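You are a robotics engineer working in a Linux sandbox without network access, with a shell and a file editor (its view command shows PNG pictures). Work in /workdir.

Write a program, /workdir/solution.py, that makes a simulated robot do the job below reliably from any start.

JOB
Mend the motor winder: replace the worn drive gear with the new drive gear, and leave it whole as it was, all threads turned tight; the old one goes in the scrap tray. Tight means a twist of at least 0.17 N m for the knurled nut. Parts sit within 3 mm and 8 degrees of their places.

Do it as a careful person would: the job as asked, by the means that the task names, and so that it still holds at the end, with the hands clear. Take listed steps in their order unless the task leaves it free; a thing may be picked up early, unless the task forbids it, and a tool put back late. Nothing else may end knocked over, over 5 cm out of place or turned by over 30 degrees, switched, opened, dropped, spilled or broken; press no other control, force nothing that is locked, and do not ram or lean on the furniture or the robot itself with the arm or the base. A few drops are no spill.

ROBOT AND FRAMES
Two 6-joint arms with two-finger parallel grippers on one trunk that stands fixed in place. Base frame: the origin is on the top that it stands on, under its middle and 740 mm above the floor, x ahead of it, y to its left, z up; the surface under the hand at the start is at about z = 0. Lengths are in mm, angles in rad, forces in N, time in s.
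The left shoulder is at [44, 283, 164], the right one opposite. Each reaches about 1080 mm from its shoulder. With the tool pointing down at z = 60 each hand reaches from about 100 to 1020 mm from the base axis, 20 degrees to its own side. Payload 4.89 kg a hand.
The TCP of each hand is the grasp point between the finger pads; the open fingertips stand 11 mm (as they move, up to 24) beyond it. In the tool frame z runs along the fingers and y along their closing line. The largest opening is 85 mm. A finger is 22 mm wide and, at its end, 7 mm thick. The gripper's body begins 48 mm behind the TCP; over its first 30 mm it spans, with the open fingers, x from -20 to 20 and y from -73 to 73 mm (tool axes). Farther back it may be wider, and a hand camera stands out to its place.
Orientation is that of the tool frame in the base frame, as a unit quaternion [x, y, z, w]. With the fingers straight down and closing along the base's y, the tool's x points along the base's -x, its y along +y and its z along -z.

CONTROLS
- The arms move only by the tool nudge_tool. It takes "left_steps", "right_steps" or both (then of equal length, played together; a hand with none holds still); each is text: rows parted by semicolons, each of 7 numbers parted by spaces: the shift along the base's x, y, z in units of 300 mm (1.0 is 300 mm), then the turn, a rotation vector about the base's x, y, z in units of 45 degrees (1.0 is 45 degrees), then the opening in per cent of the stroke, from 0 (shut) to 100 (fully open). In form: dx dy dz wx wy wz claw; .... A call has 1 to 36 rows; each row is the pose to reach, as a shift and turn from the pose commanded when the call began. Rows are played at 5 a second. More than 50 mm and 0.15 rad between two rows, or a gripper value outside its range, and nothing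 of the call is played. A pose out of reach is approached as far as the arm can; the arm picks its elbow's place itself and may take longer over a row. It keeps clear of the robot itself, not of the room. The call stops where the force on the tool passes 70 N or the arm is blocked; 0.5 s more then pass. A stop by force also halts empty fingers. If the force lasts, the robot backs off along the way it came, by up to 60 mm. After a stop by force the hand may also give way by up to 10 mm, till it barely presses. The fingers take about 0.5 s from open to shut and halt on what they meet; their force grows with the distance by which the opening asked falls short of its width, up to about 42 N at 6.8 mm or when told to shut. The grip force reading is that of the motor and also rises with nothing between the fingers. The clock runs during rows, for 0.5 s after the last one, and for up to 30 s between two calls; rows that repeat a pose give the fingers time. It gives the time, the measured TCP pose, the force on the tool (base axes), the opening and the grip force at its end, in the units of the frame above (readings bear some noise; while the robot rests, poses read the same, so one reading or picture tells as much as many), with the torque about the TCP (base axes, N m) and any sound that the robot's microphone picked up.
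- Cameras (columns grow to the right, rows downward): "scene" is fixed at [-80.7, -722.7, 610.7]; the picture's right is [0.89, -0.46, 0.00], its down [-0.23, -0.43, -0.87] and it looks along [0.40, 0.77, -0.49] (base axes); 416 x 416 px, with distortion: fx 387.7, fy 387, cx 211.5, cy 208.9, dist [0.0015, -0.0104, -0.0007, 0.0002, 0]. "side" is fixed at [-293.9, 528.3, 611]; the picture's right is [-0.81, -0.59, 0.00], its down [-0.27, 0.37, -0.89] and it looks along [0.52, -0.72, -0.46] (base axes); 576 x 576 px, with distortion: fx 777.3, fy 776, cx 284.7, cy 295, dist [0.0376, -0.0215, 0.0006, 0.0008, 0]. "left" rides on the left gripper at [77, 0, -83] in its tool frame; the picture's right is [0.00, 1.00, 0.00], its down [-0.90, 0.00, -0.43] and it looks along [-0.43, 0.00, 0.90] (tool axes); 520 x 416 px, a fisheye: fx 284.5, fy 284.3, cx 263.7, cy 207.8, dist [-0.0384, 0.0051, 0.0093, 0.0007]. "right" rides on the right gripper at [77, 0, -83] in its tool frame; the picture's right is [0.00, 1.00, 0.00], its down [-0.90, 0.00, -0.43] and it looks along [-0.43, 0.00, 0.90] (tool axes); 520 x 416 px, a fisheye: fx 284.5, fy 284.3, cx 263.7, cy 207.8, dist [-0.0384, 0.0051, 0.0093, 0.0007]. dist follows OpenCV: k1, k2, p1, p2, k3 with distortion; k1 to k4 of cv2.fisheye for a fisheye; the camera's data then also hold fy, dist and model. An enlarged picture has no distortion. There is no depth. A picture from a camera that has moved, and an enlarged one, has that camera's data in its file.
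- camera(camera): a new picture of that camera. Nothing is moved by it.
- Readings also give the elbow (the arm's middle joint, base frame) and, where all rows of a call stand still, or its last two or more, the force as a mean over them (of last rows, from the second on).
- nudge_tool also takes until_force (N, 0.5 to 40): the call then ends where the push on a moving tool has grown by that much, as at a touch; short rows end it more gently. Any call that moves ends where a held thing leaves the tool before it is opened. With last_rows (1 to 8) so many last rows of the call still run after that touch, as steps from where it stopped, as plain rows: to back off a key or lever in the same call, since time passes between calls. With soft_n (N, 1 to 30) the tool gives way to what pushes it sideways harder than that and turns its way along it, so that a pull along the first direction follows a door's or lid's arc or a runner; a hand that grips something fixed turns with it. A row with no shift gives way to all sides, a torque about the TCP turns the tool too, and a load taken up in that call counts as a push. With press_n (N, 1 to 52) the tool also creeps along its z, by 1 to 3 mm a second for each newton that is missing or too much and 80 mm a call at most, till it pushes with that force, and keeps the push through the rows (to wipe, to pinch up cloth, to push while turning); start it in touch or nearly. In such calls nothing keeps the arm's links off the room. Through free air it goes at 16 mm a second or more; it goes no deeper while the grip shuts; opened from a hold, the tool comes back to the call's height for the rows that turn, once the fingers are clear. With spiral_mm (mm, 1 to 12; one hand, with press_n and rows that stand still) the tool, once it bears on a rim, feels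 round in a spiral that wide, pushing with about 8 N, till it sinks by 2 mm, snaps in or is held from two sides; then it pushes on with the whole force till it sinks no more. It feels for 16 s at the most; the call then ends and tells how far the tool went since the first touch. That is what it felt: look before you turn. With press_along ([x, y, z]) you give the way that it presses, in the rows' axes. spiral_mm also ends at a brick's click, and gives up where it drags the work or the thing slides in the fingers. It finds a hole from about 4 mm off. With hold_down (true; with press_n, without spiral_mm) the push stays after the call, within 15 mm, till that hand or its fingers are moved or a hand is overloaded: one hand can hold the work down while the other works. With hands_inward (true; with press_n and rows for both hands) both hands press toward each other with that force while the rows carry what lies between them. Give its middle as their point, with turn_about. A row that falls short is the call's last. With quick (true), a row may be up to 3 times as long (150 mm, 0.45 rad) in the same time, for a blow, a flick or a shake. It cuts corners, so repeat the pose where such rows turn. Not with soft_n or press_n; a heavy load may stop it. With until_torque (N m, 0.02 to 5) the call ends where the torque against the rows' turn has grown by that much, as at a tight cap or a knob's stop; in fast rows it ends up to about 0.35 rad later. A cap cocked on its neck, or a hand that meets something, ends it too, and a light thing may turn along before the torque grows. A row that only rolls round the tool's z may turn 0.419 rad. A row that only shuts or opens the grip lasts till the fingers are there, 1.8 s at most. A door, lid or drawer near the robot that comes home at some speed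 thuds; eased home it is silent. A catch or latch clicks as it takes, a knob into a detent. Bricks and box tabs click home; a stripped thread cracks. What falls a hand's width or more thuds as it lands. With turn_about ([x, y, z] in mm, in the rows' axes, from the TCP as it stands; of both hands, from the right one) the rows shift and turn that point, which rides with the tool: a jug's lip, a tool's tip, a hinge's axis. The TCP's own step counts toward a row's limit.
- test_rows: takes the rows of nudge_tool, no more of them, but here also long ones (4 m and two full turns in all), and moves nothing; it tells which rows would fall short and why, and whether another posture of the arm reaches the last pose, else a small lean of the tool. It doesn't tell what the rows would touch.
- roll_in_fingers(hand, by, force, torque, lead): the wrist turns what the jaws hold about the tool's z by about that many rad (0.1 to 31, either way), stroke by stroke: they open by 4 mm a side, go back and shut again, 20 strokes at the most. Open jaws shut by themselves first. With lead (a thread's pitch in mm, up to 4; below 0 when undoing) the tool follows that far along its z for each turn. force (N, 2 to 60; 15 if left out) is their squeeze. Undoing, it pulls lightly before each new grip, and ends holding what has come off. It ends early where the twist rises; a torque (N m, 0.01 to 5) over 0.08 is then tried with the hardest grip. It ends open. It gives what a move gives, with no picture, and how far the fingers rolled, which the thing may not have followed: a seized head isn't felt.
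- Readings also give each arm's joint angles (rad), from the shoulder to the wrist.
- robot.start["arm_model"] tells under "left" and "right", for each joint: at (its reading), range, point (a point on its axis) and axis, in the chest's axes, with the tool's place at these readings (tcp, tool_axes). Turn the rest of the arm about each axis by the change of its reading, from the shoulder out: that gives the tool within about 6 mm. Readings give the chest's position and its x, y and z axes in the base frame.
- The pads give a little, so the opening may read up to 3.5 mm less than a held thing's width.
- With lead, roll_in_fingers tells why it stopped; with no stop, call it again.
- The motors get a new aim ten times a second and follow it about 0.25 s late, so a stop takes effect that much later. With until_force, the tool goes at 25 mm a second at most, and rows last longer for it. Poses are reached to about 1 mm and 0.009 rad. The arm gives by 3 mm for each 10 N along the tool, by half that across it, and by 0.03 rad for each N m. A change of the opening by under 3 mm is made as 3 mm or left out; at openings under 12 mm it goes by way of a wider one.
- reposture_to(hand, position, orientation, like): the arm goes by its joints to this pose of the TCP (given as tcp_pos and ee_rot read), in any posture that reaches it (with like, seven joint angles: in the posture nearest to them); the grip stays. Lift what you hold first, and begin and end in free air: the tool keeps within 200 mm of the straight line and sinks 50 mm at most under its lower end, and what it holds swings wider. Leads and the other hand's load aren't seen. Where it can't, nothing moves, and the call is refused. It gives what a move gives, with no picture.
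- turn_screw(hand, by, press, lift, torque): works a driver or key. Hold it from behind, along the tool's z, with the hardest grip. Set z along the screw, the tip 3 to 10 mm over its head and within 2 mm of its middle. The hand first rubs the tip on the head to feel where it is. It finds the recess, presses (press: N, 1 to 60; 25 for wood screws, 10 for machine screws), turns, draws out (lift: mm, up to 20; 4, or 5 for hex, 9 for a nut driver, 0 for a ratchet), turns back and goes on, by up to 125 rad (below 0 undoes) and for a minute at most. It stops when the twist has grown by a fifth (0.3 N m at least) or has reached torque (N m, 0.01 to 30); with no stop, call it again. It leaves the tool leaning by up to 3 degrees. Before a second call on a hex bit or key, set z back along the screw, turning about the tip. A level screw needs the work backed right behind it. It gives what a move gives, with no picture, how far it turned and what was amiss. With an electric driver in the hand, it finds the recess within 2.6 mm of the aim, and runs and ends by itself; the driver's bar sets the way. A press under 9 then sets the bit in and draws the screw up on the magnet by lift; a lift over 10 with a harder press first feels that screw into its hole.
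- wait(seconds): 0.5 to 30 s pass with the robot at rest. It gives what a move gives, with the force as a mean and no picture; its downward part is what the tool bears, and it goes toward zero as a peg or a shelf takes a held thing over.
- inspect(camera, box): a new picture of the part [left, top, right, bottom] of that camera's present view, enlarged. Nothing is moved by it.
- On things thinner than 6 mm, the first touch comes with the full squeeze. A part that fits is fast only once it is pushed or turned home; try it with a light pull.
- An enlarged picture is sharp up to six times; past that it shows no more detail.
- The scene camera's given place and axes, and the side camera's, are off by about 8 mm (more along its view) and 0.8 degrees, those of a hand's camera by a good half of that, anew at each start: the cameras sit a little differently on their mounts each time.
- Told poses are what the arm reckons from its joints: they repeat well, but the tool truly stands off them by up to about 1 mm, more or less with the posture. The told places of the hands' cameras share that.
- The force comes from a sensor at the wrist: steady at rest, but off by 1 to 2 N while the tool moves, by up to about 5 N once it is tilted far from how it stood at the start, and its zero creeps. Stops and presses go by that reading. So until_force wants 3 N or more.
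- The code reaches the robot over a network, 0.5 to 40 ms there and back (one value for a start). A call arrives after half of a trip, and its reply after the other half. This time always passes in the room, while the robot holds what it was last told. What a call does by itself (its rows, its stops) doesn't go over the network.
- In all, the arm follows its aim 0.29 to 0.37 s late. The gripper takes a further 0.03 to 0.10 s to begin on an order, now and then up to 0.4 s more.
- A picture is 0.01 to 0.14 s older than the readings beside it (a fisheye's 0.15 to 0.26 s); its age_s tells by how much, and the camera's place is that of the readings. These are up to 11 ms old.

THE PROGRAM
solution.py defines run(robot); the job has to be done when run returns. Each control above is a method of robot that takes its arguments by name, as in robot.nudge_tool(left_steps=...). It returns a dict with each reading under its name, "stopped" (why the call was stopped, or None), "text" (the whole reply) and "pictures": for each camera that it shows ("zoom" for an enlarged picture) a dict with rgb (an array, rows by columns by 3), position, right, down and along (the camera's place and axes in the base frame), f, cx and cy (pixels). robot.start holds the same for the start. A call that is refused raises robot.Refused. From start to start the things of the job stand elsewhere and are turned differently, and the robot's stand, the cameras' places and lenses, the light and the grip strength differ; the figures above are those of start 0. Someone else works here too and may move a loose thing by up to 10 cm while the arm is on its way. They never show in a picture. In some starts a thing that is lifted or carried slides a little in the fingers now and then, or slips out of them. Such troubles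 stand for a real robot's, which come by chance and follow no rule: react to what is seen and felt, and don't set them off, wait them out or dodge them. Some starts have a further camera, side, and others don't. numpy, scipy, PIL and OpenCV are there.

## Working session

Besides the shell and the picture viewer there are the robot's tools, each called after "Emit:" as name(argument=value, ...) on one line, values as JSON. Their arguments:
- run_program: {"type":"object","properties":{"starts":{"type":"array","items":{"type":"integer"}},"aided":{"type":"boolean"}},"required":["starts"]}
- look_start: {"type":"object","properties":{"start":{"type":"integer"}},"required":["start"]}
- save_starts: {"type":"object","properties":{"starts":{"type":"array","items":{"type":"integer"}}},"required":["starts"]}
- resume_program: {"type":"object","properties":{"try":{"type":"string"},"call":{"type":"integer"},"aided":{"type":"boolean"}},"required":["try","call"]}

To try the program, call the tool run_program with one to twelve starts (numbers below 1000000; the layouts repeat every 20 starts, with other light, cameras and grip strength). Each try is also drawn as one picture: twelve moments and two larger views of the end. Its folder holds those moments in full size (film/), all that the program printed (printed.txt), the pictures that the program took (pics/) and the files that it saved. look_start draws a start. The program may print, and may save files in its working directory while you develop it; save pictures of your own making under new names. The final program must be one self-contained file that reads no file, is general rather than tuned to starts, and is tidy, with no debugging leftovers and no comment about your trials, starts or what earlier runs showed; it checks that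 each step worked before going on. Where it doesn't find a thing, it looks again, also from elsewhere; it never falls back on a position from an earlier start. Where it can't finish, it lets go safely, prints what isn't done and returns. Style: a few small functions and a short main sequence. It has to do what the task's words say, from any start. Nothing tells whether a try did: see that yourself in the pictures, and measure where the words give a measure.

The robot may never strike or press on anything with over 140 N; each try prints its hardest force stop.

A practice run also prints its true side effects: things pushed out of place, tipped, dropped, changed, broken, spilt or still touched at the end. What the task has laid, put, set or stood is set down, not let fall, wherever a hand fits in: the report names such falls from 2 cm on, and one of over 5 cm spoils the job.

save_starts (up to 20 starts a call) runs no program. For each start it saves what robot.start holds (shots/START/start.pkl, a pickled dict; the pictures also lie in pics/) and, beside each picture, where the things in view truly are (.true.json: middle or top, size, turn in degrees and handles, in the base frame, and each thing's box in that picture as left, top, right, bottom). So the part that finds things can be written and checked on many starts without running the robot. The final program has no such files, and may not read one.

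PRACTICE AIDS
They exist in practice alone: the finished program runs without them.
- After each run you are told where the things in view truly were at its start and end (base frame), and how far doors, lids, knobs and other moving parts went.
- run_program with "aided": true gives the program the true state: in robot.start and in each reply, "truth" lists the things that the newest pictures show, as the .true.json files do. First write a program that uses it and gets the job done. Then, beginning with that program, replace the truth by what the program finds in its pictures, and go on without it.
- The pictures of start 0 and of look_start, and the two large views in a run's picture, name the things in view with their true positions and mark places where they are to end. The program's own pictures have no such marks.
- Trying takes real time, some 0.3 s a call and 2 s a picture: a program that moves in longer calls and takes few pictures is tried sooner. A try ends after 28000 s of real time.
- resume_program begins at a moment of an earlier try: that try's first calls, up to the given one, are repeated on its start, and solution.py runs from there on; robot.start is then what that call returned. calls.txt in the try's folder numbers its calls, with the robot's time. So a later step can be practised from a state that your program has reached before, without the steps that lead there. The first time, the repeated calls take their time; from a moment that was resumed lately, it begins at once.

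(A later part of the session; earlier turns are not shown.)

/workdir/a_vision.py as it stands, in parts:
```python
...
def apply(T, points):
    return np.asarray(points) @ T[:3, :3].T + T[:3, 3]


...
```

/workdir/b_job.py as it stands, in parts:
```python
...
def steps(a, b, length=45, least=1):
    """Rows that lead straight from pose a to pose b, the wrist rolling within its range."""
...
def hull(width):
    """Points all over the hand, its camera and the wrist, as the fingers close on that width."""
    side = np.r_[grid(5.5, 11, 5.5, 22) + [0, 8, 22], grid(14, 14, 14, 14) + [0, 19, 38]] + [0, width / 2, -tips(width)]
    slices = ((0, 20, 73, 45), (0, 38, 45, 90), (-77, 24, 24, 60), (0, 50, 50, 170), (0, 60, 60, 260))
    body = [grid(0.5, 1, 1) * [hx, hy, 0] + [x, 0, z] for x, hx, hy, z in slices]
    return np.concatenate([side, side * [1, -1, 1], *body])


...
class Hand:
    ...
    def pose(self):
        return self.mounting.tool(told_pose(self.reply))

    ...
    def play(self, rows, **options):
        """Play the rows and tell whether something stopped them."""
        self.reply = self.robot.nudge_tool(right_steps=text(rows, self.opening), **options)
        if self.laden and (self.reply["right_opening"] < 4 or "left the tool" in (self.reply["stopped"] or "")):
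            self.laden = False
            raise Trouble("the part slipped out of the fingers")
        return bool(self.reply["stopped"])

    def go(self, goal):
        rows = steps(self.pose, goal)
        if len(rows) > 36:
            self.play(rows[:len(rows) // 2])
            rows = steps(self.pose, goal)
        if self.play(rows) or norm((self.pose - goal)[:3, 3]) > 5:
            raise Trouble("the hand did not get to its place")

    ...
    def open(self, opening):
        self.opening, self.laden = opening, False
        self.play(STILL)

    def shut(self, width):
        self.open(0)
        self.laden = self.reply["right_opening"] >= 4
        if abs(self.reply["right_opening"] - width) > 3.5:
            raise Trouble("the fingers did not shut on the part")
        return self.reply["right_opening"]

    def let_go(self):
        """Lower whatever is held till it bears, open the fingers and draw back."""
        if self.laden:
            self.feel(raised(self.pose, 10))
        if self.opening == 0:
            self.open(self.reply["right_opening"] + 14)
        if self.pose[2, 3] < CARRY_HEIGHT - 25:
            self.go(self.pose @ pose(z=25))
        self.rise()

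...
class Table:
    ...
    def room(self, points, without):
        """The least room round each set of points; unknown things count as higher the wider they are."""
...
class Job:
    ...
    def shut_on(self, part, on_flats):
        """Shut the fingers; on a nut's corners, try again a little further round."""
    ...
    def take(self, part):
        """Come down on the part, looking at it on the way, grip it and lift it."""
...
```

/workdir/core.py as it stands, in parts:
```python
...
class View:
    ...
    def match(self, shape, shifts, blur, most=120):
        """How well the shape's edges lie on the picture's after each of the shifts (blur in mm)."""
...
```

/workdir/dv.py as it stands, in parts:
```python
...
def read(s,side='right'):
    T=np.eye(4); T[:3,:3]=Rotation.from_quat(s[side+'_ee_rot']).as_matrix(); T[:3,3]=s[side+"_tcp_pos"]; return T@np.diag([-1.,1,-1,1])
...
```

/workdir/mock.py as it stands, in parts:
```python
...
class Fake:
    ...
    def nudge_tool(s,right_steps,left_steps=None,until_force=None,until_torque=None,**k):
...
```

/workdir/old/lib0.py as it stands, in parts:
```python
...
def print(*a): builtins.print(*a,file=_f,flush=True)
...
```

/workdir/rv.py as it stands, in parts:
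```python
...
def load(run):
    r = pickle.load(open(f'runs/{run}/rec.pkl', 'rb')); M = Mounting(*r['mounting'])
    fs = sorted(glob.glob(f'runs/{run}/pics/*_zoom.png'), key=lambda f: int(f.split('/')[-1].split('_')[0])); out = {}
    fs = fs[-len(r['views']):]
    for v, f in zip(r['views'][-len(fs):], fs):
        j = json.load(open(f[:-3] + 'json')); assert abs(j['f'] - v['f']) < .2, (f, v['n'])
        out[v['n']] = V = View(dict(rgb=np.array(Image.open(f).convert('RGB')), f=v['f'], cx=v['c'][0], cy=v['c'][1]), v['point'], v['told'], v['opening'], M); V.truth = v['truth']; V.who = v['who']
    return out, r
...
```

```bash
cd /workdir && sed -n 420,710p b_job.py
```

```text
        seen = []
        for place in self.places(thing):
            if any(norm((place - other)[:2]) < 22 for other in seen):
                continue
            seen.append(place)
            views = []
            for yaw in (0, 90, 180):
                self.hand.travel(pose(*np.clip(place[:2], [130, -150], [330, 110]), 230, yaw))
                views.append(self.look(thing, [*place[:2], 30], 45))
            for T in thing.fits(views, place):
                if all(norm(apply(T, thing.shape.middle) - twin) > thing.shape.size for twin in twins):
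                    thing.pose = T
                    return
        raise Trouble(f"the {thing.name} was not found")

    # ---- taking up and laying down

    def choose(self, options, without, yaw=80):
        """The handiest of the options (a pose of the hand, its grip and a cost) that has room and is in reach."""
        def cost(option):
            goal, grip, own = option
            room = self.table.room(apply(goal, hull(grip.width)), without)
            failed = sum(norm((T - goal)[:3, 3]) < 15 and norm(rotvec(inv(T) @ goal)) < 0.3 for T in self.tried)
            return own + abs(heading(goal) - yaw) + 15 * max(12 - room, 0) + 1000 * (room < 1) + 300 * failed

        for goal, grip, _ in sorted(options, key=cost)[:80]:
            if self.hand.reaches(goal):
                return goal, grip
        raise Trouble("the place is out of reach")

    def go_over(self, part):
        """Choose a hold and go above it; a part that lies is taken so that it can be set down most nearly upright."""
        def cost(lean):
            return 100 * bool(lean) + abs(lean) + 3 * abs(lean - np.clip(lean, *LEANS)) + 300 * (lean == 180)

        options = [(goal, grip, cost(lean) + 1.5 * tilt(goal)) for goal, grip, lean in part.holds()]
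        goal, self.grip = self.choose(options, [part], part.yaw if part.seated else 80)
        self.hand.opening = self.grip.width + 14
        self.hand.travel(goal @ pose(z=50))
        return inv(part.pose) @ goal

    def shut_on(self, part, on_flats):
        """Shut the fingers; on a nut's corners, try again a little further round."""
        hand = self.hand
        self.held = inv(hand.pose) @ part.pose
        further = part.pose @ pose(yaw=15 * np.sign(45 - heading(hand.pose))) @ inv(part.pose)
        for _ in range(2 * on_flats):
            if hand.shut(self.grip.width) < self.grip.width:
                break
            hand.open(self.grip.width + 10)
            hand.go(further @ hand.pose)
        else:
            hand.shut(self.grip.width)
        self.held = inv(hand.pose) @ part.pose

    def take(self, part):
        """Come down on the part, looking at it on the way, grip it and lift it."""
        hand = self.hand
        hand.travel(pose(*self.winder.pose[:3, 3], np.clip(heading(hand.pose), -90, 180)))
        self.go_over(part)
        self.expect(part, 40, 12)
        if part.shape is GEAR and tilt(part.pose) < 5 and not part.seated:
            part.pose = squared(self.view, part.pose)
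        hold = self.go_over(part)
        self.tried.append(part.pose @ hold)
        hand.approach(part.pose @ hold, 50, 22)
        self.expect(part)
        hand.approach(part.pose @ hold, 14, 0)
        self.shut_on(part, part.shape is NUT and tilt(hold) < 5)
        if part.seated and abs((part.pose - part.seat)[2, 3]) < 1.5:
            part.seat[:] = pose(*part.pose[:2, 3], part.seat[2, 3], heading(part.pose))
        if part.seated and part.shape is NUT:
            self.unscrew(part)
        elif hand.feel(pose(z=part.entry + 3) @ hand.pose, 12):
            raise Trouble(f"the {part.name} does not come free")
        self.tried = []
        hand.rise()

    def release(self, part, T, floor=0):
        """Let go of the part at the pose T, and see how it has come to rest."""
        part.pose = pose(*T[:2, 3], floor, heading(T))
        self.hand.open(self.grip.width + 12)
        self.hand.let_go()
        if tilt(T) > 20 or not self.sees(part, 30, 12):
            self.find(part)

    def set_down(self, part, goal, floor, tolerance=6):
        """Lower the hand to the goal, and let go if the part bears within the tolerance of there."""
        hand = self.hand
        hand.travel(goal)
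        bears = hand.feel(pose(z=10) @ goal) or hand.feel(pose(z=-8) @ goal)
        if not bears or (hand.pose - goal)[2, 3] > tolerance:
            hand.rise()
            return False
        self.release(part, goal @ self.held, floor)
        return True

    def turn_over(self, part, side):
        """Stand the cover on its far end, just past upright, and lower it on an arc; it swivels in the fingers."""
        hand, pivot, length = self.hand, apply(self.held, [0, 64, 2]), 146
        arc = [pose(side * 1.03 * length * (np.cos(angle) - 1), 0, length * np.sin(angle))
               @ leaning(side * (tilt(self.held) - 75) * np.degrees(angle) / 75) @ pose(*-pivot)
               for angle in np.radians(np.linspace(75, 6, 36))]
        flat = pose(-64 * side, 0, 0, -90 * side)
        points = [apply(flat, part.shape.points), *(apply(T, hull(self.grip.width)) for T in arc[::7])]
        for spot in self.table.spots(part, np.concatenate(points), (60, 90, 120), hand.pose):
            if hand.reaches(spot @ arc[0]) and hand.reaches(spot @ arc[-1]):
                for T in raised(hand.pose, 280), raised(spot @ arc[0], 280), pose(z=6) @ spot @ arc[0]:
                    hand.go(T)
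                hand.play([steps(hand.pose, spot @ T)[-1] for T in arc])
                self.release(part, spot @ flat)
                return True
        raise Trouble(f"there is no room to turn the {part.name} over")

    def park(self, part):
        """Lay the held part down as upright as may be. One that hangs askew bears early, and is let go at last."""
        hand, held, side = self.hand, self.held, -np.sign(self.held[0, 1])
        if self.grip in END_GRIPS.values():
            return self.turn_over(part, side)
        lean, holds = np.clip(np.degrees(np.arctan2(-held[0, 2], held[2, 2])), *LEANS), [np.eye(4)]
        if self.grip in PLATE_GRIPS:
            lean, holds = 0, [held @ END_GRIPS[side].hold(lean=150 * side), *holds]
        points = np.concatenate([apply(held, part.shape.points), *(apply(T, hull(self.grip.width)) for T in holds)])
        attitude = pose(z=-apply(leaning(lean), points)[:, 2].min()) @ leaning(lean)
        spots = self.table.spots(part, apply(attitude, points), range(0, 181 if lean < 40 else 91, 30), hand.pose)
        spots = (spot for spot in spots if all(hand.reaches(spot @ attitude @ T) for T in holds))
        for spot, tolerance in zip(spots, (6, 20, 45, 90)):
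            if self.set_down(part, spot @ attitude, 0, tolerance):
                return True
        raise Trouble(f"there is no place for the {part.name}")

    def in_tray(self, part):
        return norm((self.tray.middle - part.middle)[:2]) < 36 and part.foot(part.pose) < 8

    def scrap(self, part):
        hand, tray = self.hand, self.tray
        for _ in range(3):
            goals = [pose(*tray.pose[:2, 3], 46, yaw) @ leaning(lean)
                     for yaw in range(-90, 181, 45) for lean in (0, -12, 12, -24, 24)]
            hand.travel(self.choose([(T, self.grip, 5 * tilt(T)) for T in goals], [part, tray])[0])
            if not self.sits_well(part):
                return False
            if not self.sees(tray, 40, 30):
                self.find(tray)
            elif self.set_down(part, pose(*(tray.pose - part.pose)[:2, 3], 4 - part.foot(part.pose)) @ hand.pose, 4):
                if self.sees(tray, 40, 30) and self.in_tray(part):
                    return True
                raise Trouble(f"the {part.name} is not in the tray")
        return False

    # ---- at the winder

    def put_on(self, part, depth=0):
        """Thread the held part on to its seat, or to within the depth of it; tells whether that worked."""
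        hand = self.hand
        seats = [pose(z=depth) @ part.seat @ pose(yaw=a) for a in np.arange(0, 360, part.symmetry)]
        seat = min(seats, key=lambda seat: abs(heading(seat @ inv(self.held)) - part.yaw))

        def height():
            return (hand.pose @ self.held - seat)[2, 3]

        for attempt in range(4):
            hand.travel(seat @ inv(self.held))
            if not self.sits_well(part):
                return False
            if not hand.feel(pose(z=part.entry - depth + 4) @ seat @ inv(self.held), 6):
                hand.feel(pose(z=-4) @ seat @ inv(self.held), 6)
            if height() > 2 and self.sits_well(part) and attempt and height() > 2:
                hand.play(STILL * 2, press_n=8, spiral_mm=2, press_along=[0, 0, -1])
            if abs(height()) < 2.5:
                part.pose = seat
                hand.open(self.grip.width + 10)
                return True
            hand.feel(pose(z=part.entry) @ hand.pose, 15)
        return False

    def regrip(self, part, yaw, height, on_flats=False):
        """Take a nut anew with the wrist turned back to the yaw."""
        hand = self.hand
        if hand.laden:
            hand.open(self.grip.width + 10)
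        hand.roll(yaw - heading(hand.pose))
        part.pose = pose(*part.seat[:2, 3], part.seat[2, 3] + height, yaw - 15)
        hand.go(part.pose @ part.grips[0].hold())
        self.shut_on(part, on_flats)

    def unscrew(self, part):
        hand, height = self.hand, (part.pose - part.seat)[2, 3]
        for _ in range(12):
            turn = STROKE[1] - heading(hand.pose)
            hand.roll(turn)
            height += PITCH * turn / 360
            if height > THREAD + 0.7 and not hand.feel(pose(z=part.entry) @ hand.pose, 6):
                return
            self.regrip(part, STROKE[0], min(height, THREAD + 0.5), height > THREAD - 0.2)
        raise Trouble(f"the {part.name} does not come off")

    def screw_on(self, part):
        hand, height = self.hand, THREAD
        if not self.put_on(part, height):
            return False
        for _ in range(14):
            self.regrip(part, STROKE[1], max(height, 0))
            if hand.roll(STROKE[0] - heading(hand.pose), 0.8 * (height > 1), until_torque=0.12):
                if height > 2:
                    raise Trouble(f"the {part.name} jams on its thread")
                if self.tighten():
                    part.pose = part.seat.copy()
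                    hand.open(self.grip.width + 10)
                    return True
            height -= PITCH * (STROKE[1] - heading(hand.pose)) / 360
        raise Trouble(f"the {part.name} does not get tight")

    def tighten(self):
        """Turn on in small steps, and tell whether the twist has held at the mark for two of them."""
        hand, before = self.hand, 0
        for _ in range(20):
            if heading(hand.pose) < STROKE[0]:
                break
            hand.roll(-4)
            if min(before, hand.twist) > TIGHT:
                return True
            before = hand.twist
        return False

    def fit(self, part):
        """Put the held part back on the winder and look that it sits there."""
        if not (self.screw_on if part.shape is NUT else self.put_on)(part):
            return False
        self.hand.let_go()
        self.expect(part)
        return True

    # ---- whole steps

    def bring(self, part, deliver):
        """Take the part from wherever it is and deliver it. If it is held awry, lay it down; if it is lost, seek it."""
        for _ in range(8):
            try:
                self.take(part)
                if tilt(self.held) < 7 and deliver(part):
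                    return
                self.park(part)
                if deliver == self.park:
                    return
            except Trouble as trouble:
                print(f"Trying again: {trouble}.")
                if self.hand.opening == 0:
                    part.pose = self.hand.pose @ self.held
                self.hand.let_go()
                self.find(part)
        raise Trouble(f"the {part.name} could not be brought to its place")

    def check_tray(self):
        """Look that the worn gear is still in the tray."""
        for thing in (self.tray, self.worn):
            self.hand.travel(pose(*np.clip(thing.pose[:2, 3], [130, -150], [330, 110]), 230, 90))
            if not self.sees(thing, 40, 12):
                self.find(thing)
        if not self.in_tray(self.worn):
            self.bring(self.worn, self.scrap)

    def withdraw(self):
        self.hand.let_go()
        self.hand.travel(OVERLOOKS[0])


def plan(job):
    """The steps of the job in their order, each with its words."""
    off = [(f"take off the {part.name}", job.bring, part, job.park) for part in (job.crank, *job.nuts, job.cover)]
    on = [(f"fit the {part.name}", job.bring, part, job.fit) for part in (job.new, job.cover, *job.nuts, job.crank)]
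    return [("find the things", job.prepare), *off, ("scrap the worn gear", job.bring, job.worn, job.scrap), *on,
            ("check the scrap tray", job.check_tray)]


def run(robot):
    job = Job(robot)
    todo = plan(job)
    try:
        while todo:
            _, step, *arguments = todo[0]
            step(*arguments)
            todo.pop(0)
        print("The winder is mended and the worn gear is in the scrap tray.")
    except (Trouble, robot.Refused) as trouble:
        print(f"Stopped: {trouble}. Not done: {', '.join(words for words, *_ in todo)}.")
    try:
        job.withdraw()
    except (Trouble, robot.Refused) as trouble:
        print(f"The hand could not be drawn back: {trouble}.")
```

View /workdir/runs/032_start207/film.png

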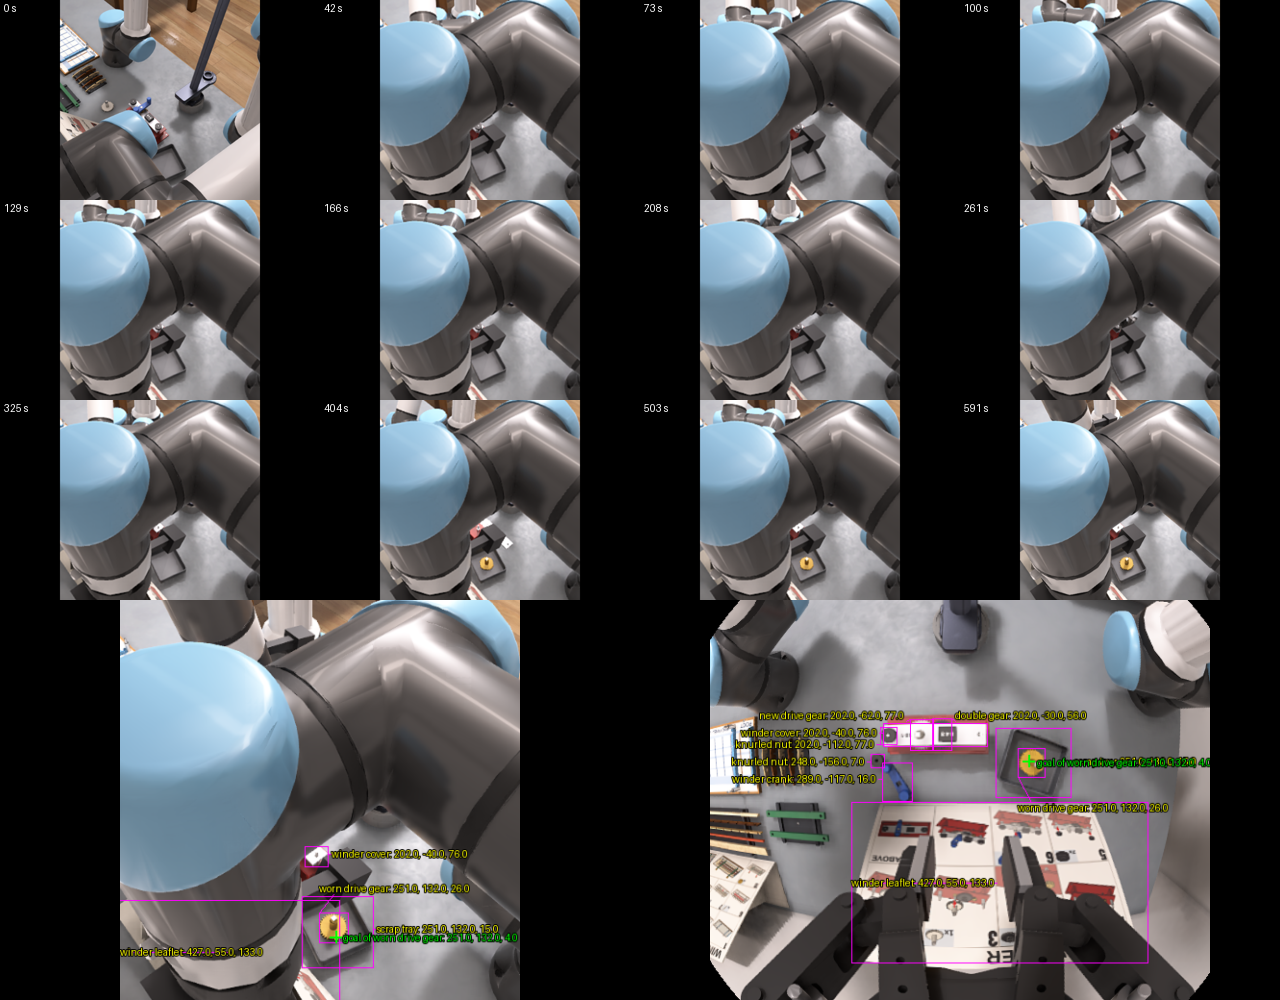

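```bash
cd /workdir && ls runs/032_start207/film runs/032_start207/pics | tail -30; sed -n 300,382p runs/032_start207/calls.txt | awk '{printf "%s %s %s | ", $1,$2,$4}'
```

```text
274_zoom.json
274_zoom.png
279_zoom.json
279_zoom.png
285_zoom.json
285_zoom.png
294_zoom.json
294_zoom.png
301_zoom.json
301_zoom.png
306_zoom.json
306_zoom.png
313_zoom.json
313_zoom.png
321_zoom.json
321_zoom.png
329_zoom.json
329_zoom.png
334_zoom.json
334_zoom.png
340_zoom.json
340_zoom.png
349_zoom.json
349_zoom.png
401_zoom.json
401_zoom.png
406_zoom.json
406_zoom.png
412_zoom.json
412_zoom.png
300 462.5 nudge_tool | 301 463.3 nudge_tool | 302 463.3 inspect | 303 465.8 nudge_tool | 304 468.2 nudge_tool | 305 469.3 nudge_tool | 306 471.7 nudge_tool | 307 472.9 nudge_tool | 308 476.7 nudge_tool | 309 477.5 nudge_tool | 310 477.5 inspect | 311 480.0 nudge_tool | 312 482.1 nudge_tool | 313 483.1 nudge_tool | 314 486.1 nudge_tool | 315 486.9 nudge_tool | 316 487.9 nudge_tool | 317 491.4 nudge_tool | 318 492.4 nudge_tool | 319 495.6 nudge_tool | 320 496.4 nudge_tool | 321 497.4 nudge_tool | 322 501.6 nudge_tool | 323 502.6 nudge_tool | 324 505.9 nudge_tool | 325 506.7 nudge_tool | 326 507.7 nudge_tool | 327 511.1 nudge_tool | 328 511.9 nudge_tool | 329 515.2 nudge_tool | 330 516.0 nudge_tool | 331 517.0 nudge_tool | 332 520.8 nudge_tool | 333 521.9 nudge_tool | 334 525.1 nudge_tool | 335 525.9 nudge_tool | 336 526.9 nudge_tool | 337 530.7 nudge_tool | 338 531.7 nudge_tool | 339 534.9 nudge_tool | 340 535.7 nudge_tool | 341 536.8 nudge_tool | 342 540.2 nudge_tool | 343 541.2 nudge_tool | 344 544.4 nudge_tool | 345 545.2 nudge_tool | 346 546.2 nudge_tool | 347 549.4 nudge_tool | 348 550.9 nudge_tool | 349 554.1 nudge_tool | 350 554.9 nudge_tool | 351 555.9 nudge_tool | 352 557.3 nudge_tool | 353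 558.2 nudge_tool | 354 559.0 nudge_tool | 355 560.2 nudge_tool | 356 561.0 nudge_tool | 357 561.8 nudge_tool | 358 562.6 nudge_tool | 359 562.6 inspect | 360 563.8 nudge_tool | 361 564.0 test_rows | 362 565.8 nudge_tool | 363 566.6 nudge_tool | 364 566.6 inspect | 365 567.0 test_rows | 366 567.8 nudge_tool | 367 571.8 nudge_tool | 368 574.2 nudge_tool | 369 575.0 nudge_tool | 370 575.1 inspect | 371 577.6 nudge_tool | 372 580.0 nudge_tool | 373 581.0 nudge_tool | 374 582.1 nudge_tool | 375 583.1 nudge_tool | 376 584.1 nudge_tool | 377 585.1 nudge_tool | 378 586.1 nudge_tool | 379 586.9 nudge_tool | 380 587.9 nudge_tool | 381 588.9 nudge_tool | 382 591.5 nudge_tool | 
```

```bash
cd /workdir && python3 -c "
from PIL import Image
import json
ims=[Image.open(f'runs/032_start207/pics/{n}_zoom.png').resize((480,480)) for n in (401,406,412)]
W=Image.new('RGB',(1440,480))
for i,m in enumerate(ims): W.paste(m,(480*i,0))
W.save('tmp_207.png')
for n in (401,406,412):
    d=json.load(open(f'runs/032_start207/pics/{n}_zoom.json')); print(n,d)
"; cat mk.sh; cat tail.py
```

```text
401 {'position': [234.9, -181.2, 232.6], 'right': [-0.8947, -0.4466, -0.0045], 'down': [-0.4043, 0.8053, 0.4336], 'along': [-0.19, 0.3897, -0.9011], 'f': 1327.9, 'cx': 243.7, 'cy': 229.1, 'age_s': 0.218}
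406 {'position': [239.4, -232.1, 232.9], 'right': [-0.994, 0.1092, -0.0007], 'down': [0.0983, 0.8971, 0.4307], 'along': [0.0476, 0.4281, -0.9025], 'f': 1164.3, 'cx': 245.1, 'cy': 396.0, 'age_s': 0.215}
412 {'position': [239.5, -232.5, 132.1], 'right': [-0.9941, 0.109, -0.0005], 'down': [0.0982, 0.8972, 0.4307], 'along': [0.0475, 0.4281, -0.9025], 'f': 1103.2, 'cx': 241.5, 'cy': 126.1, 'age_s': 0.196}
#!/bin/bash
# mk.sh [run step [last]]
cd /workdir; cat a_vision.py b_job.py > core.py; cat core.py tail.py > solution.py
if [ -n "$2" ]; then echo "_RESUME = ('$1', $2); _LAST = ${3:-None}" >> solution.py; grep "=== STEP $2 " runs/$1/log.txt; else echo "_RESUME = None; _LAST = ${1:-None}" >> solution.py; fi
python -c "import ast;ast.parse(open('solution.py').read())"


# ================================================================ development only
import pickle as _pk, sys as _sys, time as _time, traceback as _tb
_log = open('log.txt', 'w')
_REC = dict(views=[], fits=[], states={})
def _say(*a): print(*a, file=_log, flush=True)
def _who():
    f, out = _sys._getframe(2), []
    while f:
        n = f.f_code.co_name
        if not n.startswith(('_', '<')) and n not in ('run', 'play', 'main'): out.append(n)
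        if n == 'run': break
        f = f.f_back
    return '.'.join(out[:4][::-1])
def _p(T):
    l = np.degrees(rotvec(pose(yaw=-heading(T)) @ T))
    return '%.1f %.1f %.1f y%.1f t(%.1f %.1f)' % (*T[:3, 3], heading(T), l[0], l[1])
class _Proxy:
    def __init__(s, r, n=0): s._r, s.n, s.start, s.Refused, s.truth = r, n, r.start, r.Refused, None
    def __getattr__(s, name):
        def _call(**k):
            s.n += 1
            try: o = getattr(s._r, name)(**k)
            except Exception as e:
                _say(s.n, _who(), name, 'EXC', str(e)[:200]); raise
            opt = {a: b for a, b in k.items() if not a.endswith('steps')}
            if name == 'test_rows': _say(s.n, _who(), 'TEST', o['text'][:90].replace('\n', ' '))
            elif name in ('inspect', 'camera'):
                s.truth = o.get('truth')
                _say(s.n, _who(), 'PIC', '; '.join('%s %s y%s t%s f%s' % (t['name'][:9], [int(v) for v in t['centre']], t['yaw'], t['tilt'], t['foot_top_z'][0]) for t in s.truth or [] if 'centre' in t and any(w in t['name'] for w in _WATCH)))
            else:
                extra = [l for l in o['text'].split('\n') if l and not l.startswith(('left', 'right_', 'chest', 'time', 'head', 'right joints', 'stopped', 'stops so'))]
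                _say(s.n, _who(), 't%.0f' % o['time'], _p(told_pose(o)), 'F', o['right_force'], 'Tz', o['right_torque'][2], 'op', o['right_opening'], opt or '', ('STOP ' + o['stopped'][:90]) if o['stopped'] else '', ' '.join(extra)[:250])
            return o
        return _call
_WATCH = ['drive', 'tray']
_look0, _track0 = Hand.look, track
def _look(s, point, radius):
    v = _look0(s, point, radius); v.n = s.robot.n
    _REC['views'].append(dict(n=v.n, who=_who(), f=v.f, c=v.centre, told=v.told, opening=s.reply['right_opening'], truth=s.robot.truth, point=point, radius=radius))
    _REC['mounting'] = (s.mounting.camera, s.mounting.tilt)
    return v
Hand.look = _look
def _name(shape): return [k for k, v in globals().items() if v is shape][0]
def _track(views, shape, guess, *a, **k):
    q, T = _track0(views, shape, guess, *a, **k); view = views[0]
    if _sys._getframe(1).f_code.co_name not in ('sees', 'sits_well'): return q, T
    _say('    FIT', _name(shape), '%.2f' % q, _p(T), ' from guess', _p(inv(guess) @ T), ' in hand', _p(inv(view.tool) @ T))
    _REC['fits'].append(dict(n=view.n, shape=_name(shape), guess=guess, T=T, q=q, who=_who()))
    return q, T
track = _track
_find0 = Job.find
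def _find(job, thing):
    _say('    FIND', thing.name, 'last', _p(thing.pose)); _find0(job, thing); _say('    FOUND', thing.name, thing.middle.round(1), 'tilt %.0f' % tilt(thing.pose), 'cpu %.0f' % _time.process_time())
Job.find = _find
_choose0 = Job.choose
def _choose(job, options, without, *a):
    g, w = _choose0(job, options, without, *a)
    _say('    CHOSE of', len(options), _p(g), 'w', w.width, 'room %.1f' % job.table.room(apply(g, hull(w.width)), without), 'lean %.0f' % tilt(inv(without[0].pose) @ g)); return g, w
Job.choose = _choose
def _dump(job):
    r, job.hand.robot = job.hand.robot, None
    d = {k: v for k, v in job.__dict__.items()}
    import copy
    b = _pk.dumps(_plain(d)); job.hand.robot = r
    return b
def _plain(d):
    h = d['hand']
    return dict(things={k: (t.pose, t.seat) for k, t in _things(d).items()}, held=d['held'], free=d['table'] and d['table'].free,
                hand=dict(opening=h.opening, lens=h.lens, told_camera=h.told_camera), mounting=(h.mounting.camera, h.mounting.tilt))
def _things(d): return {t.name: t for v in d.values() for t in (v if isinstance(v, list) else [v]) if isinstance(t, Thing)}
def run(robot):
    first = 0
    if _RESUME:
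        n, blob = _pk.load(open('/workdir/runs/%s/rec.pkl' % _RESUME[0], 'rb'))['states'][_RESUME[1]]; st = _pk.loads(blob); first = _RESUME[1]
        real = robot.start; px = _Proxy(robot, n); px.start = dict(real, pictures=dict(right=st['hand']['lens'])); job = Job(px)
        job.hand.__dict__.update(st['hand']); job.hand.mounting = Mounting(*st['mounting']); job.held = st['held']; job.winder.shape = BODY
        for k, t in _things(job.__dict__).items(): t.pose, t.seat = st['things'][k]
        job.table = Table.__new__(Table); job.table.free = st['free']; job.table.things = list(_things(job.__dict__).values())
    else:
        px = _Proxy(robot); job = Job(px)
    try:
        for i, (words, step, *arguments) in list(enumerate(plan(job)))[first:_LAST]:
            _REC['states'][i] = (px.n, _dump(job))
            name = arguments[0].name if arguments else ''
            _WATCH[:] = [name.split()[0 if 'gear' in name else -1], 'tray' if 'worn' in name else '#'] if name else ['new', 'tray']
            _say('=== STEP', i, arguments[1].__name__ if arguments else step.__name__, name, 'after call', px.n, 'cpu %.0f' % _time.process_time())
            step(*arguments)
        job.withdraw(); print('finished', px.n, job.hand.reply['time'])
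    except Exception:
        _say(_tb.format_exc()); print('step', i, 'call', px.n, _tb.format_exc().split('\n')[-2])
    finally:
        _pk.dump(_REC, open('rec.pkl', 'wb'))
```

View /workdir/tmp_207.png

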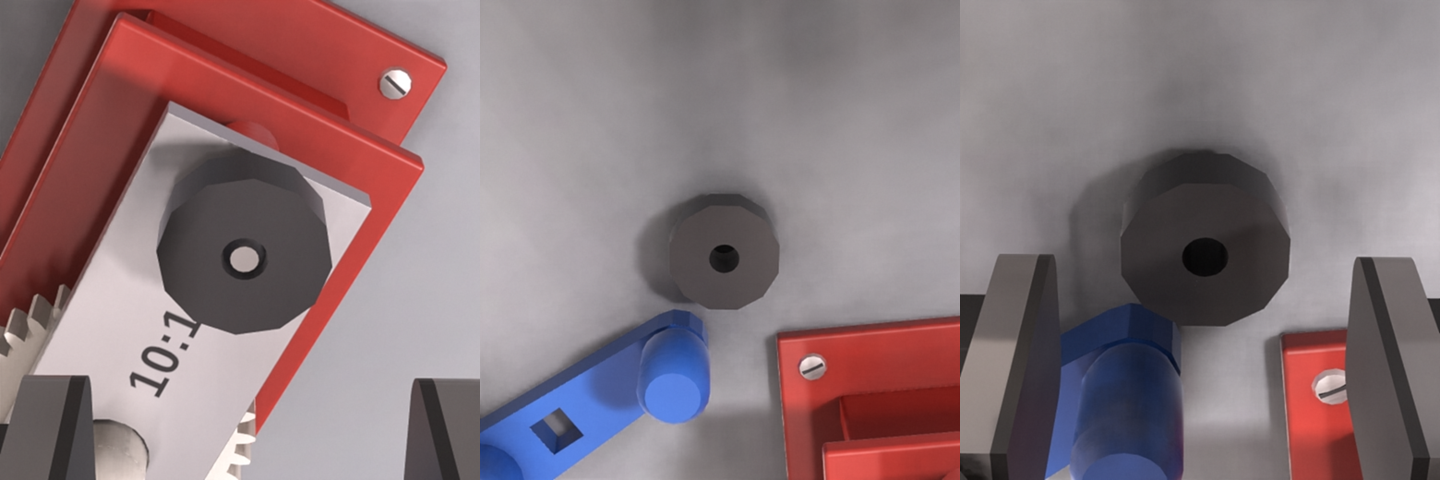

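```bash
cd /workdir && cat > solution.py <<'EOF'
def run(robot):
    print(robot.start["text"])
    robot.camera(camera="right")
    r = robot.nudge_tool(right_steps="0 0 0.08333 0 0 0 40.3")
    print(r["text"])
    robot.camera(camera="right")
    r = robot.nudge_tool(right_steps="0 0 0.08333 0 0 0 40.3")
    print(r["text"])
EOF
```

```text
(no output)
```

Emit:
resume_program(try="032_start207", call=378)

```text
start 207: the program ran to its end; ended at 588 s after 4 calls; force stops 0; side effects: none; picture: runs/033_start207/film.png
truly, at the start (base frame, mm): double gear middle [202.0, -30.0, 56.0], turned -90.0 degrees; new drive gear middle [266.0, -208.0, 22.0], turned -35.0 degrees; winder cover middle [202.0, -40.0, 76.0], turned -90.0 degrees; winder crank middle [197.0, -62.0, 104.0], turned 180.0 degrees; knurled nut middle [202.0, 32.0, 77.0], turned -90.0 degrees; knurled nut middle [202.0, -112.0, 77.0], turned -90.0 degrees; worn drive gear middle [202.0, -62.0, 77.0], turned -90.0 degrees; scrap tray top [251.0, 132.0, 4.0], turned -106.0 degrees; clamp bar middle [407.0, -365.0, 16.0], turned 0.0 degrees; winder leaflet middle [427.0, 55.0, 133.0], turned -90.0 degrees; clamp bar middle [357.0, -365.0, 16.0], turned 0.0 degrees; wing rib middle [242.0, -328.0, 18.0], turned -90.0 degrees; root rib middle [242.0, -355.0, 18.0], turned -90.0 degrees; wing rib middle [242.0, -382.0, 18.0], turned -90.0 degrees; root rib middle [242.0, -409.0, 18.0], turned -90.0 degrees; wing rib middle [242.0, -436.0, 18.0], turned -90.0 degrees
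truly, at the end (base frame, mm): double gear middle [202.0, -30.0, 56.0], turned -90.0 degrees; new drive gear middle [202.0, -62.0, 77.0], turned 0.0 degrees; winder cover middle [202.0, -40.0, 76.0], turned -90.0 degrees; winder crank middle [289.0, -117.0, 16.0], turned -150.0 degrees; knurled nut middle [248.0, -156.0, 7.0], turned -22.0 degrees; knurled nut middle [202.0, -112.0, 77.0], turned 141.0 degrees; worn drive gear middle [251.0, 132.0, 26.0], turned -90.0 degrees; scrap tray top [251.0, 132.0, 4.0], turned -106.0 degrees; winding hook middle [202.0, 2.0, 38.0], turned to 0.0 degrees (shut 0.0, open 360.0); wing rib middle [242.0, -328.0, 18.0], turned -90.0 degrees; root rib middle [242.0, -355.0, 18.0], turned -90.0 degrees; wing rib middle [242.0, -382.0, 18.0], turned -90.0 degrees; clamp bar middle [357.0, -365.0, 16.0], turned 0.0 degrees; root rib middle [242.0, -409.0, 18.0], turned -90.0 degrees; clamp bar middle [407.0, -365.0, 16.0], turned 0.0 degrees; winder leaflet middle [427.0, 55.0, 133.0], turned -90.0 degrees
truly, parts that move: winding hook turns from 0 (shut) to 360 (open) degrees: 0 at the start, 0 to 0 on the way, 0 at the end
time: 586.1
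left_tcp_pos: [480.0, 289.9, 480.5]
left_ee_rot: [0.001, 1.0, 0.0, 0.001]
left_force: [0.4, -0.5, -0.1]
left_torque: [0.06, 0.05, 0.0]
left_opening: 85.0
left_finger_force: 0.0
left_joint angles: [-0.009, -0.115, 0.0, 1.332, 1.216, 1.571, -0.01]
left_elbow: [11.0, 413.0, 585.9]
right_tcp_pos: [241.2, -162.9, 26.8]
right_ee_rot: [-0.476, 0.879, 0.015, 0.019]
right_force: [-17.5, -31.2, 3.4]
right_torque: [1.95, -0.8, 2.05]
right_opening: 34.3
right_finger_force: 1.6
right_joint angles: [0.49, -0.126, 0.0, 2.656, 2.569, 1.539, -0.503]
right_elbow: [9.9, -438.9, 585.8]
right joints allow a turn about the tool's z of: [3.316, -2.618]
chest position: [-0.1, 0.1, 163.8]
chest axes: [[1.0, 0.0, 0.0], [0.0, 1.0, 0.0], [0.0, 0.0, 1.0]]
time: 587.0
left_tcp_pos: [480.0, 290.0, 480.5]
left_ee_rot: [0.0, 1.0, 0.0, 0.001]
left_force: [0.2, -0.4, -0.2]
left_torque: [0.05, 0.02, 0.0]
left_opening: 85.0
left_finger_force: 0.1
left_joint angles: [-0.009, -0.115, 0.0, 1.332, 1.216, 1.571, -0.01]
left_elbow: [11.0, 413.0, 585.9]
right_tcp_pos: [247.8, -156.7, 52.8]
right_ee_rot: [-0.456, 0.89, 0.002, 0.009]
right_force: [0.1, -2.4, 0.7]
right_torque: [0.14, 0.02, 0.04]
right_opening: 33.9
right_finger_force: 0.0
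right_joint angles: [0.52, -0.176, 0.0, 2.578, 2.417, 1.567, -0.426]
right_elbow: [-8.1, -450.9, 582.2]
right joints allow a turn about the tool's z of: [3.316, -2.618]
chest position: [-0.1, 0.1, 163.8]
chest axes: [[1.0, 0.0, 0.0], [0.0, 1.0, 0.0], [0.0, 0.0, 1.0]]
time: 587.8
left_tcp_pos: [480.0, 289.9, 480.4]
left_ee_rot: [0.001, 1.0, 0.0, 0.0]
left_force: [0.4, -0.5, -0.3]
left_torque: [0.08, 0.05, 0.0]
left_opening: 85.0
left_finger_force: 0.1
left_joint angles: [-0.009, -0.115, 0.0, 1.332, 1.216, 1.571, -0.01]
left_elbow: [11.0, 413.0, 585.9]
right_tcp_pos: [247.5, -156.5, 77.6]
right_ee_rot: [-0.448, 0.894, 0.0, 0.001]
right_force: [-0.2, -0.2, -0.9]
right_torque: [0.03, -0.03, -0.03]
right_opening: 33.9
right_finger_force: 0.0
right_joint angles: [0.527, -0.243, 0.0, 2.529, 2.288, 1.573, -0.405]
right_elbow: [-31.9, -465.0, 577.1]
right joints allow a turn about the tool's z of: [3.316, -2.618]
chest position: [-0.1, 0.1, 163.8]
chest axes: [[1.0, 0.0, 0.0], [0.0, 1.0, 0.0], [0.0, 0.0, 1.0]]
```

```bash
cd /workdir && ls runs | tr '\n' ' '; echo; python3 - <<'EOF'
import re,glob,collections
for f in sorted(glob.glob('runs/0[12]*/log.txt')):
    L=open(f).read().split('\n'); step=''; out=[]
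    for l in L:
        if l.startswith('=== STEP'): step=l
        m=re.match(r'(\d+) (\S*take\.shut_on\.shut\S*|\S*bring\.take\.shut_on\.shut\S*) t\d+ (\S+) (\S+) (\S+) y(\S+).* op (\S+)',l)
        if m and 'nut' in step: out.append('%s:%s'%(step.split()[2],m.group(7)))
    if out: print(f.split('/')[1],' '.join(out))
EOF
```

```text
002_start4 003_start4 004_start4 005_start4 006_start1 006_start11 006_start12 006_start13 006_start17 006_start18 006_start5 006_start7 007_start4 008_start4 009_start4 010_start4 011_start100 011_start101 011_start102 011_start103 011_start104 011_start105 011_start106 011_start107 011_start108 011_start109 011_start110 011_start111 012_start4 013_start1 013_start11 013_start4 014_start0 014_start1 014_start2 015_start20 015_start22 015_start23 015_start25 015_start26 015_start27 016_start24 016_start28 016_start29 016_start30 016_start32 016_start33 016_start34 016_start35 016_start36 016_start37 016_start38 016_start39 017_start40 017_start41 017_start42 017_start43 017_start45 017_start46 017_start48 017_start50 017_start53 017_start55 017_start57 017_start59 018_start19 019_start120 019_start123 020_start123 020_start124 020_start125 020_start126 021_start124 021_start126 021_start127 021_start128 021_start129 021_start130 021_start131 021_start132 021_start133 021_start134 021_start135 021_start136 022_start135 023_start127 024_start134 025_start134 026_start134 027_start134 028_start134 029_start134 030_start127 031_start135 032_start200 032_start201 032_start202 032_start203 032_start204 032_start205 032_start206 032_start207 032_start208 032_start209 032_start210 032_start211 033_start207 
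019_start120 2:24.1 3:24.1 8:24.1 9:24.8 9:24.4 9:24.1
019_start123 2:24.0 3:24.0
020_start123 2:24.0 3:24.0 8:24.0 8:23.7 8:24.0 9:24.9 9:24.0 9:0.0 9:24.3 9:23.1
020_start124 2:23.9 3:23.9
020_start125 2:24.0 3:24.0 8:24.0 9:24.0 9:24.8 9:24.0
020_start126 2:24.0 3:24.0 8:23.5
021_start124 2:23.9 3:23.9 8:23.9 8:0.0 8:24.7 8:23.9 9:23.9 9:23.1 9:23.7 9:23.1 9:24.4 9:25.2 9:23.9
021_start126 2:24.0 2:24.0 3:24.0 8:24.7 8:24.0 8:23.3 8:24.0 9:24.0 9:24.5 9:25.2 9:24.5 9:24.0
021_start127 2:24.0 3:24.0
021_start128 2:24.1 2:24.1 3:24.1 8:24.1 9:24.1 9:24.1
021_start129 2:24.1 3:24.1 8:24.1 9:24.1
021_start130 2:23.9 3:23.9 3:23.9 8:23.9 9:23.9
021_start131 2:24.1 3:24.1 3:24.1 8:24.1 8:24.5 8:23.1 8:24.1 9:23.1 9:25.2 9:24.1
021_start132 2:24.1 3:24.1 8:24.1 8:23.3 8:23.3 8:24.1 9:23.3 9:24.1 9:24.8 9:24.8 9:24.1
021_start133 2:23.9 3:23.9 8:24.4 8:24.7 8:23.9 8:23.9 9:23.9
021_start134 2:23.9 2:23.9 3:23.9
021_start135 2:24.1 3:24.1
021_start136 2:24.1 2:24.1 3:24.1 8:24.9 8:24.1 8:23.2 8:24.9 8:24.1 9:24.1 9:25.2 9:24.1
```

```bash
cd /workdir && python3 - <<'EOF'
s=open('b_job.py').read()
old=s[s.index("    def shut_on(self, part, on_flats):"):s.index("    def take(self, part):")]
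new='''    def shut_on(self, part, on_flats):
        """Shut the fingers; on a nut's corners, try again a little further round, the way that has room."""
        hand = self.hand
        for tries_left in (2, 1, 0) if on_flats else (0,):
            self.held = inv(hand.pose) @ part.pose
            if hand.shut(self.grip.width) < self.grip.width or not tries_left:
                break
            hand.open(self.grip.width + 10)
            options = [(part.pose @ pose(yaw=yaw) @ inv(self.held), self.grip, 0) for yaw in (15, -15)]
            options = [option for option in options if self.room(*option[:2], [part]) > 1]
            if options:
                hand.go(self.choose(options, [part], 45)[0])
        self.held = inv(hand.pose) @ part.pose

'''
s=s.replace(old,new)
s=s.replace('''            room = self.table.room(apply(goal, hull(grip.width)), without)
''','''            room = self.room(goal, grip, without)
''')
s=s.replace('''    def choose(self, options, without, yaw=80):
''','''    def room(self, goal, grip, without):
        return self.table.room(apply(goal, hull(grip.width)), without)

    def choose(self, options, without, yaw=80):
''')
s=s.replace('''            self.go(self.pose @ pose(z=25))
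''','''            self.play(steps(self.pose, self.pose @ pose(z=25)))
''')
open('b_job.py','w').write(s)
EOF
sed -n 1,200p a_vision.py
```

```text
"""Swap the motor winder's worn drive gear for the new one, with the right hand and its camera.

Lengths are in mm, angles in degrees unless named otherwise, and poses are 4 x 4 matrices.
A part's frame stands at its foot, on its axis; the winder's stands on the table under its middle;
the hand's stands at the TCP with z up the wrist and the camera on its -x side.
"""
import itertools
from dataclasses import dataclass

import cv2
import numpy as np
from numpy.linalg import inv, norm
from scipy import ndimage
from scipy.linalg import eigvalsh
from scipy.optimize import least_squares
from scipy.spatial.transform import Rotation


# ---------------------------------------------------------------- poses

def motion(v):
    """The pose with the shift v[:3] and the rotation vector v[3:] (rad)."""
    T = np.eye(4)
    T[:3, :3] = cv2.Rodrigues(np.array(v[3:], float))[0]
    T[:3, 3] = v[:3]
    return T


def pose(x=0.0, y=0.0, z=0.0, yaw=0.0):
    return motion([x, y, z, 0, 0, np.radians(yaw)])


def leaning(angle):
    return motion([0, 0, 0, 0, np.radians(angle), 0])


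def rotvec(T):
    return Rotation.from_matrix(T[:3, :3]).as_rotvec()


def heading(T):
    """The yaw of T's y axis, counted within the wrist's range."""
    return (np.degrees(np.arctan2(-T[0, 1], T[1, 1])) + 135) % 360 - 135


def tilt(T):
    return np.degrees(np.arccos(np.clip(T[2, 2], -1, 1)))


def raised(T, z):
    """The pose T brought to the height z."""
    return pose(z=z - T[2, 3]) @ T


def apply(T, points):
    return np.asarray(points) @ T[:3, :3].T + T[:3, 3]


def grid(step, x, y, z=0):
    """Shifts of up to x, y and z either way."""
    axes = [np.arange(-(half // step), half // step + 1) * step for half in (x, y, z)]
    return np.stack(np.meshgrid(*axes), -1).reshape(-1, 3)


# ---------------------------------------------------------------- shapes

@dataclass
class Shape:
    """Marks along a thing's edges, and convex solids (rows of planes) that hide them.

    A mark is a point, the edge's tangent there and, on a round side only, the way that side faces.
    """
    marks: np.ndarray
    solids: list

    @property
    def points(self):
        return self.marks[:, 0]

    def __add__(self, other):
        return Shape(np.r_[self.marks, other.marks], self.solids + other.solids)

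    def __getitem__(self, chosen):
        return Shape(self.marks[chosen], self.solids)

    @property
    def middle(self):
        return (self.points.min(0) + self.points.max(0)) / 2

    @property
    def size(self):
        return norm(self.points[:, :2], axis=1).max()

    def at(self, T):
        back = inv(T)
        return Shape(self.marks @ T[:3, :3].T + [T[:3, 3], [0] * 3, [0] * 3], [s @ back for s in self.solids])


def box(hx, hy, x=0.0, y=0.0):
    return np.array([[hx, hy], [-hx, hy], [-hx, -hy], [hx, -hy]]) + [x, y]


def ring(r, x=0.0, y=0.0, corners=24):
    angles = np.arange(corners) * 2 * np.pi / corners
    return np.c_[x + r * np.cos(angles), y + r * np.sin(angles)]


def edge(outline, z, step=2.0):
    """A level, closed edge."""
    marks = []
    for a, b in zip(outline, np.roll(outline, -1, 0)):
        count = max(1, int(norm(b - a) / step))
        marks += [[[*(a + (b - a) * (i + 0.5) / count), z], [*((b - a) / norm(b - a)), 0], [0] * 3]
                  for i in range(count)]
    return Shape(np.array(marks), [])


def solid(outline, low, high):
    """An upright convex prism whose edges are not looked for."""
    sides = np.roll(outline, -1, 0) - outline
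    out = np.c_[sides[:, 1], -sides[:, 0]] / norm(sides, axis=1)[:, None]
    planes = np.r_[np.c_[out, 0 * out[:, 0], -(out * outline).sum(1)], [[0, 0, 1, -high], [0, 0, -1, low]]]
    return Shape(np.zeros((0, 3, 3)), [planes])


def prism(outline, low, high, step=2.0):
    return solid(outline, low, high) + edge(outline, low, step) + edge(outline, high, step)


def rod(r, low, high, x=0.0):
    """An upright cylinder with the lines along its side."""
    marks = [[[x + r * c, r * s, z], [0, 0, 1], [c, s, 0]] for c, s in ring(1) for z in np.arange(low + 1, high, 1.5)]
    return Shape(np.array(marks), solid(ring(r, x), low, high).solids)


def teeth():
    radii = np.array([22.2, 23.9, 25.36, 25.36, 23.9, 22.2])
    angles = np.arange(32)[:, None] * np.pi / 16 + np.array([-1.26, -1.0, -0.52, 0.52, 1.0, 1.26]) / radii
    return np.c_[(radii * np.cos(angles)).ravel(), (radii * np.sin(angles)).ravel()]


def finger(side, opening):
    gap = opening / 2
    return (solid(box(11.5, 4.3, 0, side * (gap + 3.7)), -24, 16)
            + solid(box(14, 12, 0, side * (gap + 13)), -4, 50)
            + solid(box(20, 32, 0, side * (gap + 32)), 18, 85))


CRANK_ARM = np.r_[ring(11.05, 23.9, corners=16)[np.arange(-4, 5)], ring(7.57, -36.1, corners=16)[4:13]]
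CRANK = (prism(CRANK_ARM, 0, 9, 1.5) + edge(box(4.6, 4.6), 9, 1) + edge(box(4.6, 4.6), 0, 1)
         + rod(10.5, 9, 19.7, 23.9) + solid(ring(9.1, 23.9), 9, 22.2) + edge(ring(9.1, 23.9), 22.2)
         + rod(8, 12.5, 28.8, -36.1) + solid(ring(6.05, -36.1), 9, 32) + edge(ring(6.05, -36.1), 32))
NUT = (prism(ring(12.5, corners=12), 4, 13, 1.2) + Shape(rod(12.3, 4, 13).marks, []) + edge(ring(3.4, corners=16), 13)
       + rod(6.5, 0, 4) + edge(ring(6.5), 0) + edge(ring(3.4, corners=16), 0))
COVER = prism(box(17, 82), 0, 4.7) + prism(box(11.6, 11.6, 0, 20), 4.7, 18.5)
for z in (0, 4.7):
    COVER += edge(ring(7.5, 0, -22), z) + edge(ring(3.6, 0, 72, 16), z) + edge(ring(3.6, 0, -72, 16), z)
HUB = (rod(7, 8, 33) + edge(ring(6.4), 33.2) + prism(box(4.3, 4.3), 33.2, 42.9, 0.8) + edge(ring(3.2, corners=16), 0))
GEAR = HUB + solid(ring(26), 0, 8) + edge(teeth(), 8) + edge(teeth(), 0)
BLANK = HUB + prism(ring(24, corners=48), 0, 8, 1)
TRAY = edge(box(54.7, 49.7), 29, 3) + edge(box(52.5, 47.5), 29, 3) + solid(box(50, 45), 0, 4) + edge(box(40, 35), 0, 20)
BODY = (prism(box(36, 92), 0, 4) + prism(box(29, 84), 41, 45) + solid(box(22, 74), 0, 41)
        + solid(ring(25, 0, 10, 8), 46, 55) + solid(box(3, 25, 0, 0), 45, 65))
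for side in (-1, 1):
    TRAY += solid(box(3, 49, 51.5 * side), 0, 29) + solid(box(54, 3, 0, 46.5 * side), 0, 29)
    BODY += solid(box(6, 6, 0, 72 * side), 45, 66) + solid(box(2.5, 2.5, 0, 72 * side), 66, 82)
    BODY += edge(ring(3.2, 28, 84 * side, 12), 4.7) + edge(ring(3.2, -28, 84 * side, 12), 4.7)
GEAR_SEAT, COVER_SEAT, CRANK_SEAT = pose(0, -22, 55), pose(0, 0, 66), pose(0, -22, 88)
NUT_SEATS = pose(0, -72, 71), pose(0, 72, 71)
WINDER = (BODY + GEAR[:0].at(GEAR_SEAT) + COVER.at(COVER_SEAT) + CRANK.at(CRANK_SEAT)
          + NUT.at(NUT_SEATS[0]) + NUT.at(NUT_SEATS[1]))


# ---------------------------------------------------------------- seeing

@dataclass
class Mounting:
    """The camera's pose on the tool, and the small tilt between the tool's told and true axes."""
    camera: np.ndarray
    tilt: np.ndarray

    def tool(self, told):
        T = self.tilt @ told
        T[:3, 3] = told[:3, 3]
        return T


class View:
    """An enlarged picture of the hand camera, with the tool's pose and the fingers as they stood."""

    def __init__(self, picture, aim, told, opening, mounting):
        self.image = cv2.GaussianBlur(picture["rgb"].astype(np.float32), (0, 0), 0.8)
        self.f, self.centre = picture["f"], np.array([picture["cx"], picture["cy"]])
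        self.aim, self.told, self.mounting = aim, told, mounting
        self.in_front = (finger(1, opening) + finger(-1, opening)).at(told)
        self.grain = np.median(norm(np.gradient(self.image, axis=1), axis=2))
        self.fields = {}

    @property
    def tool(self):
```

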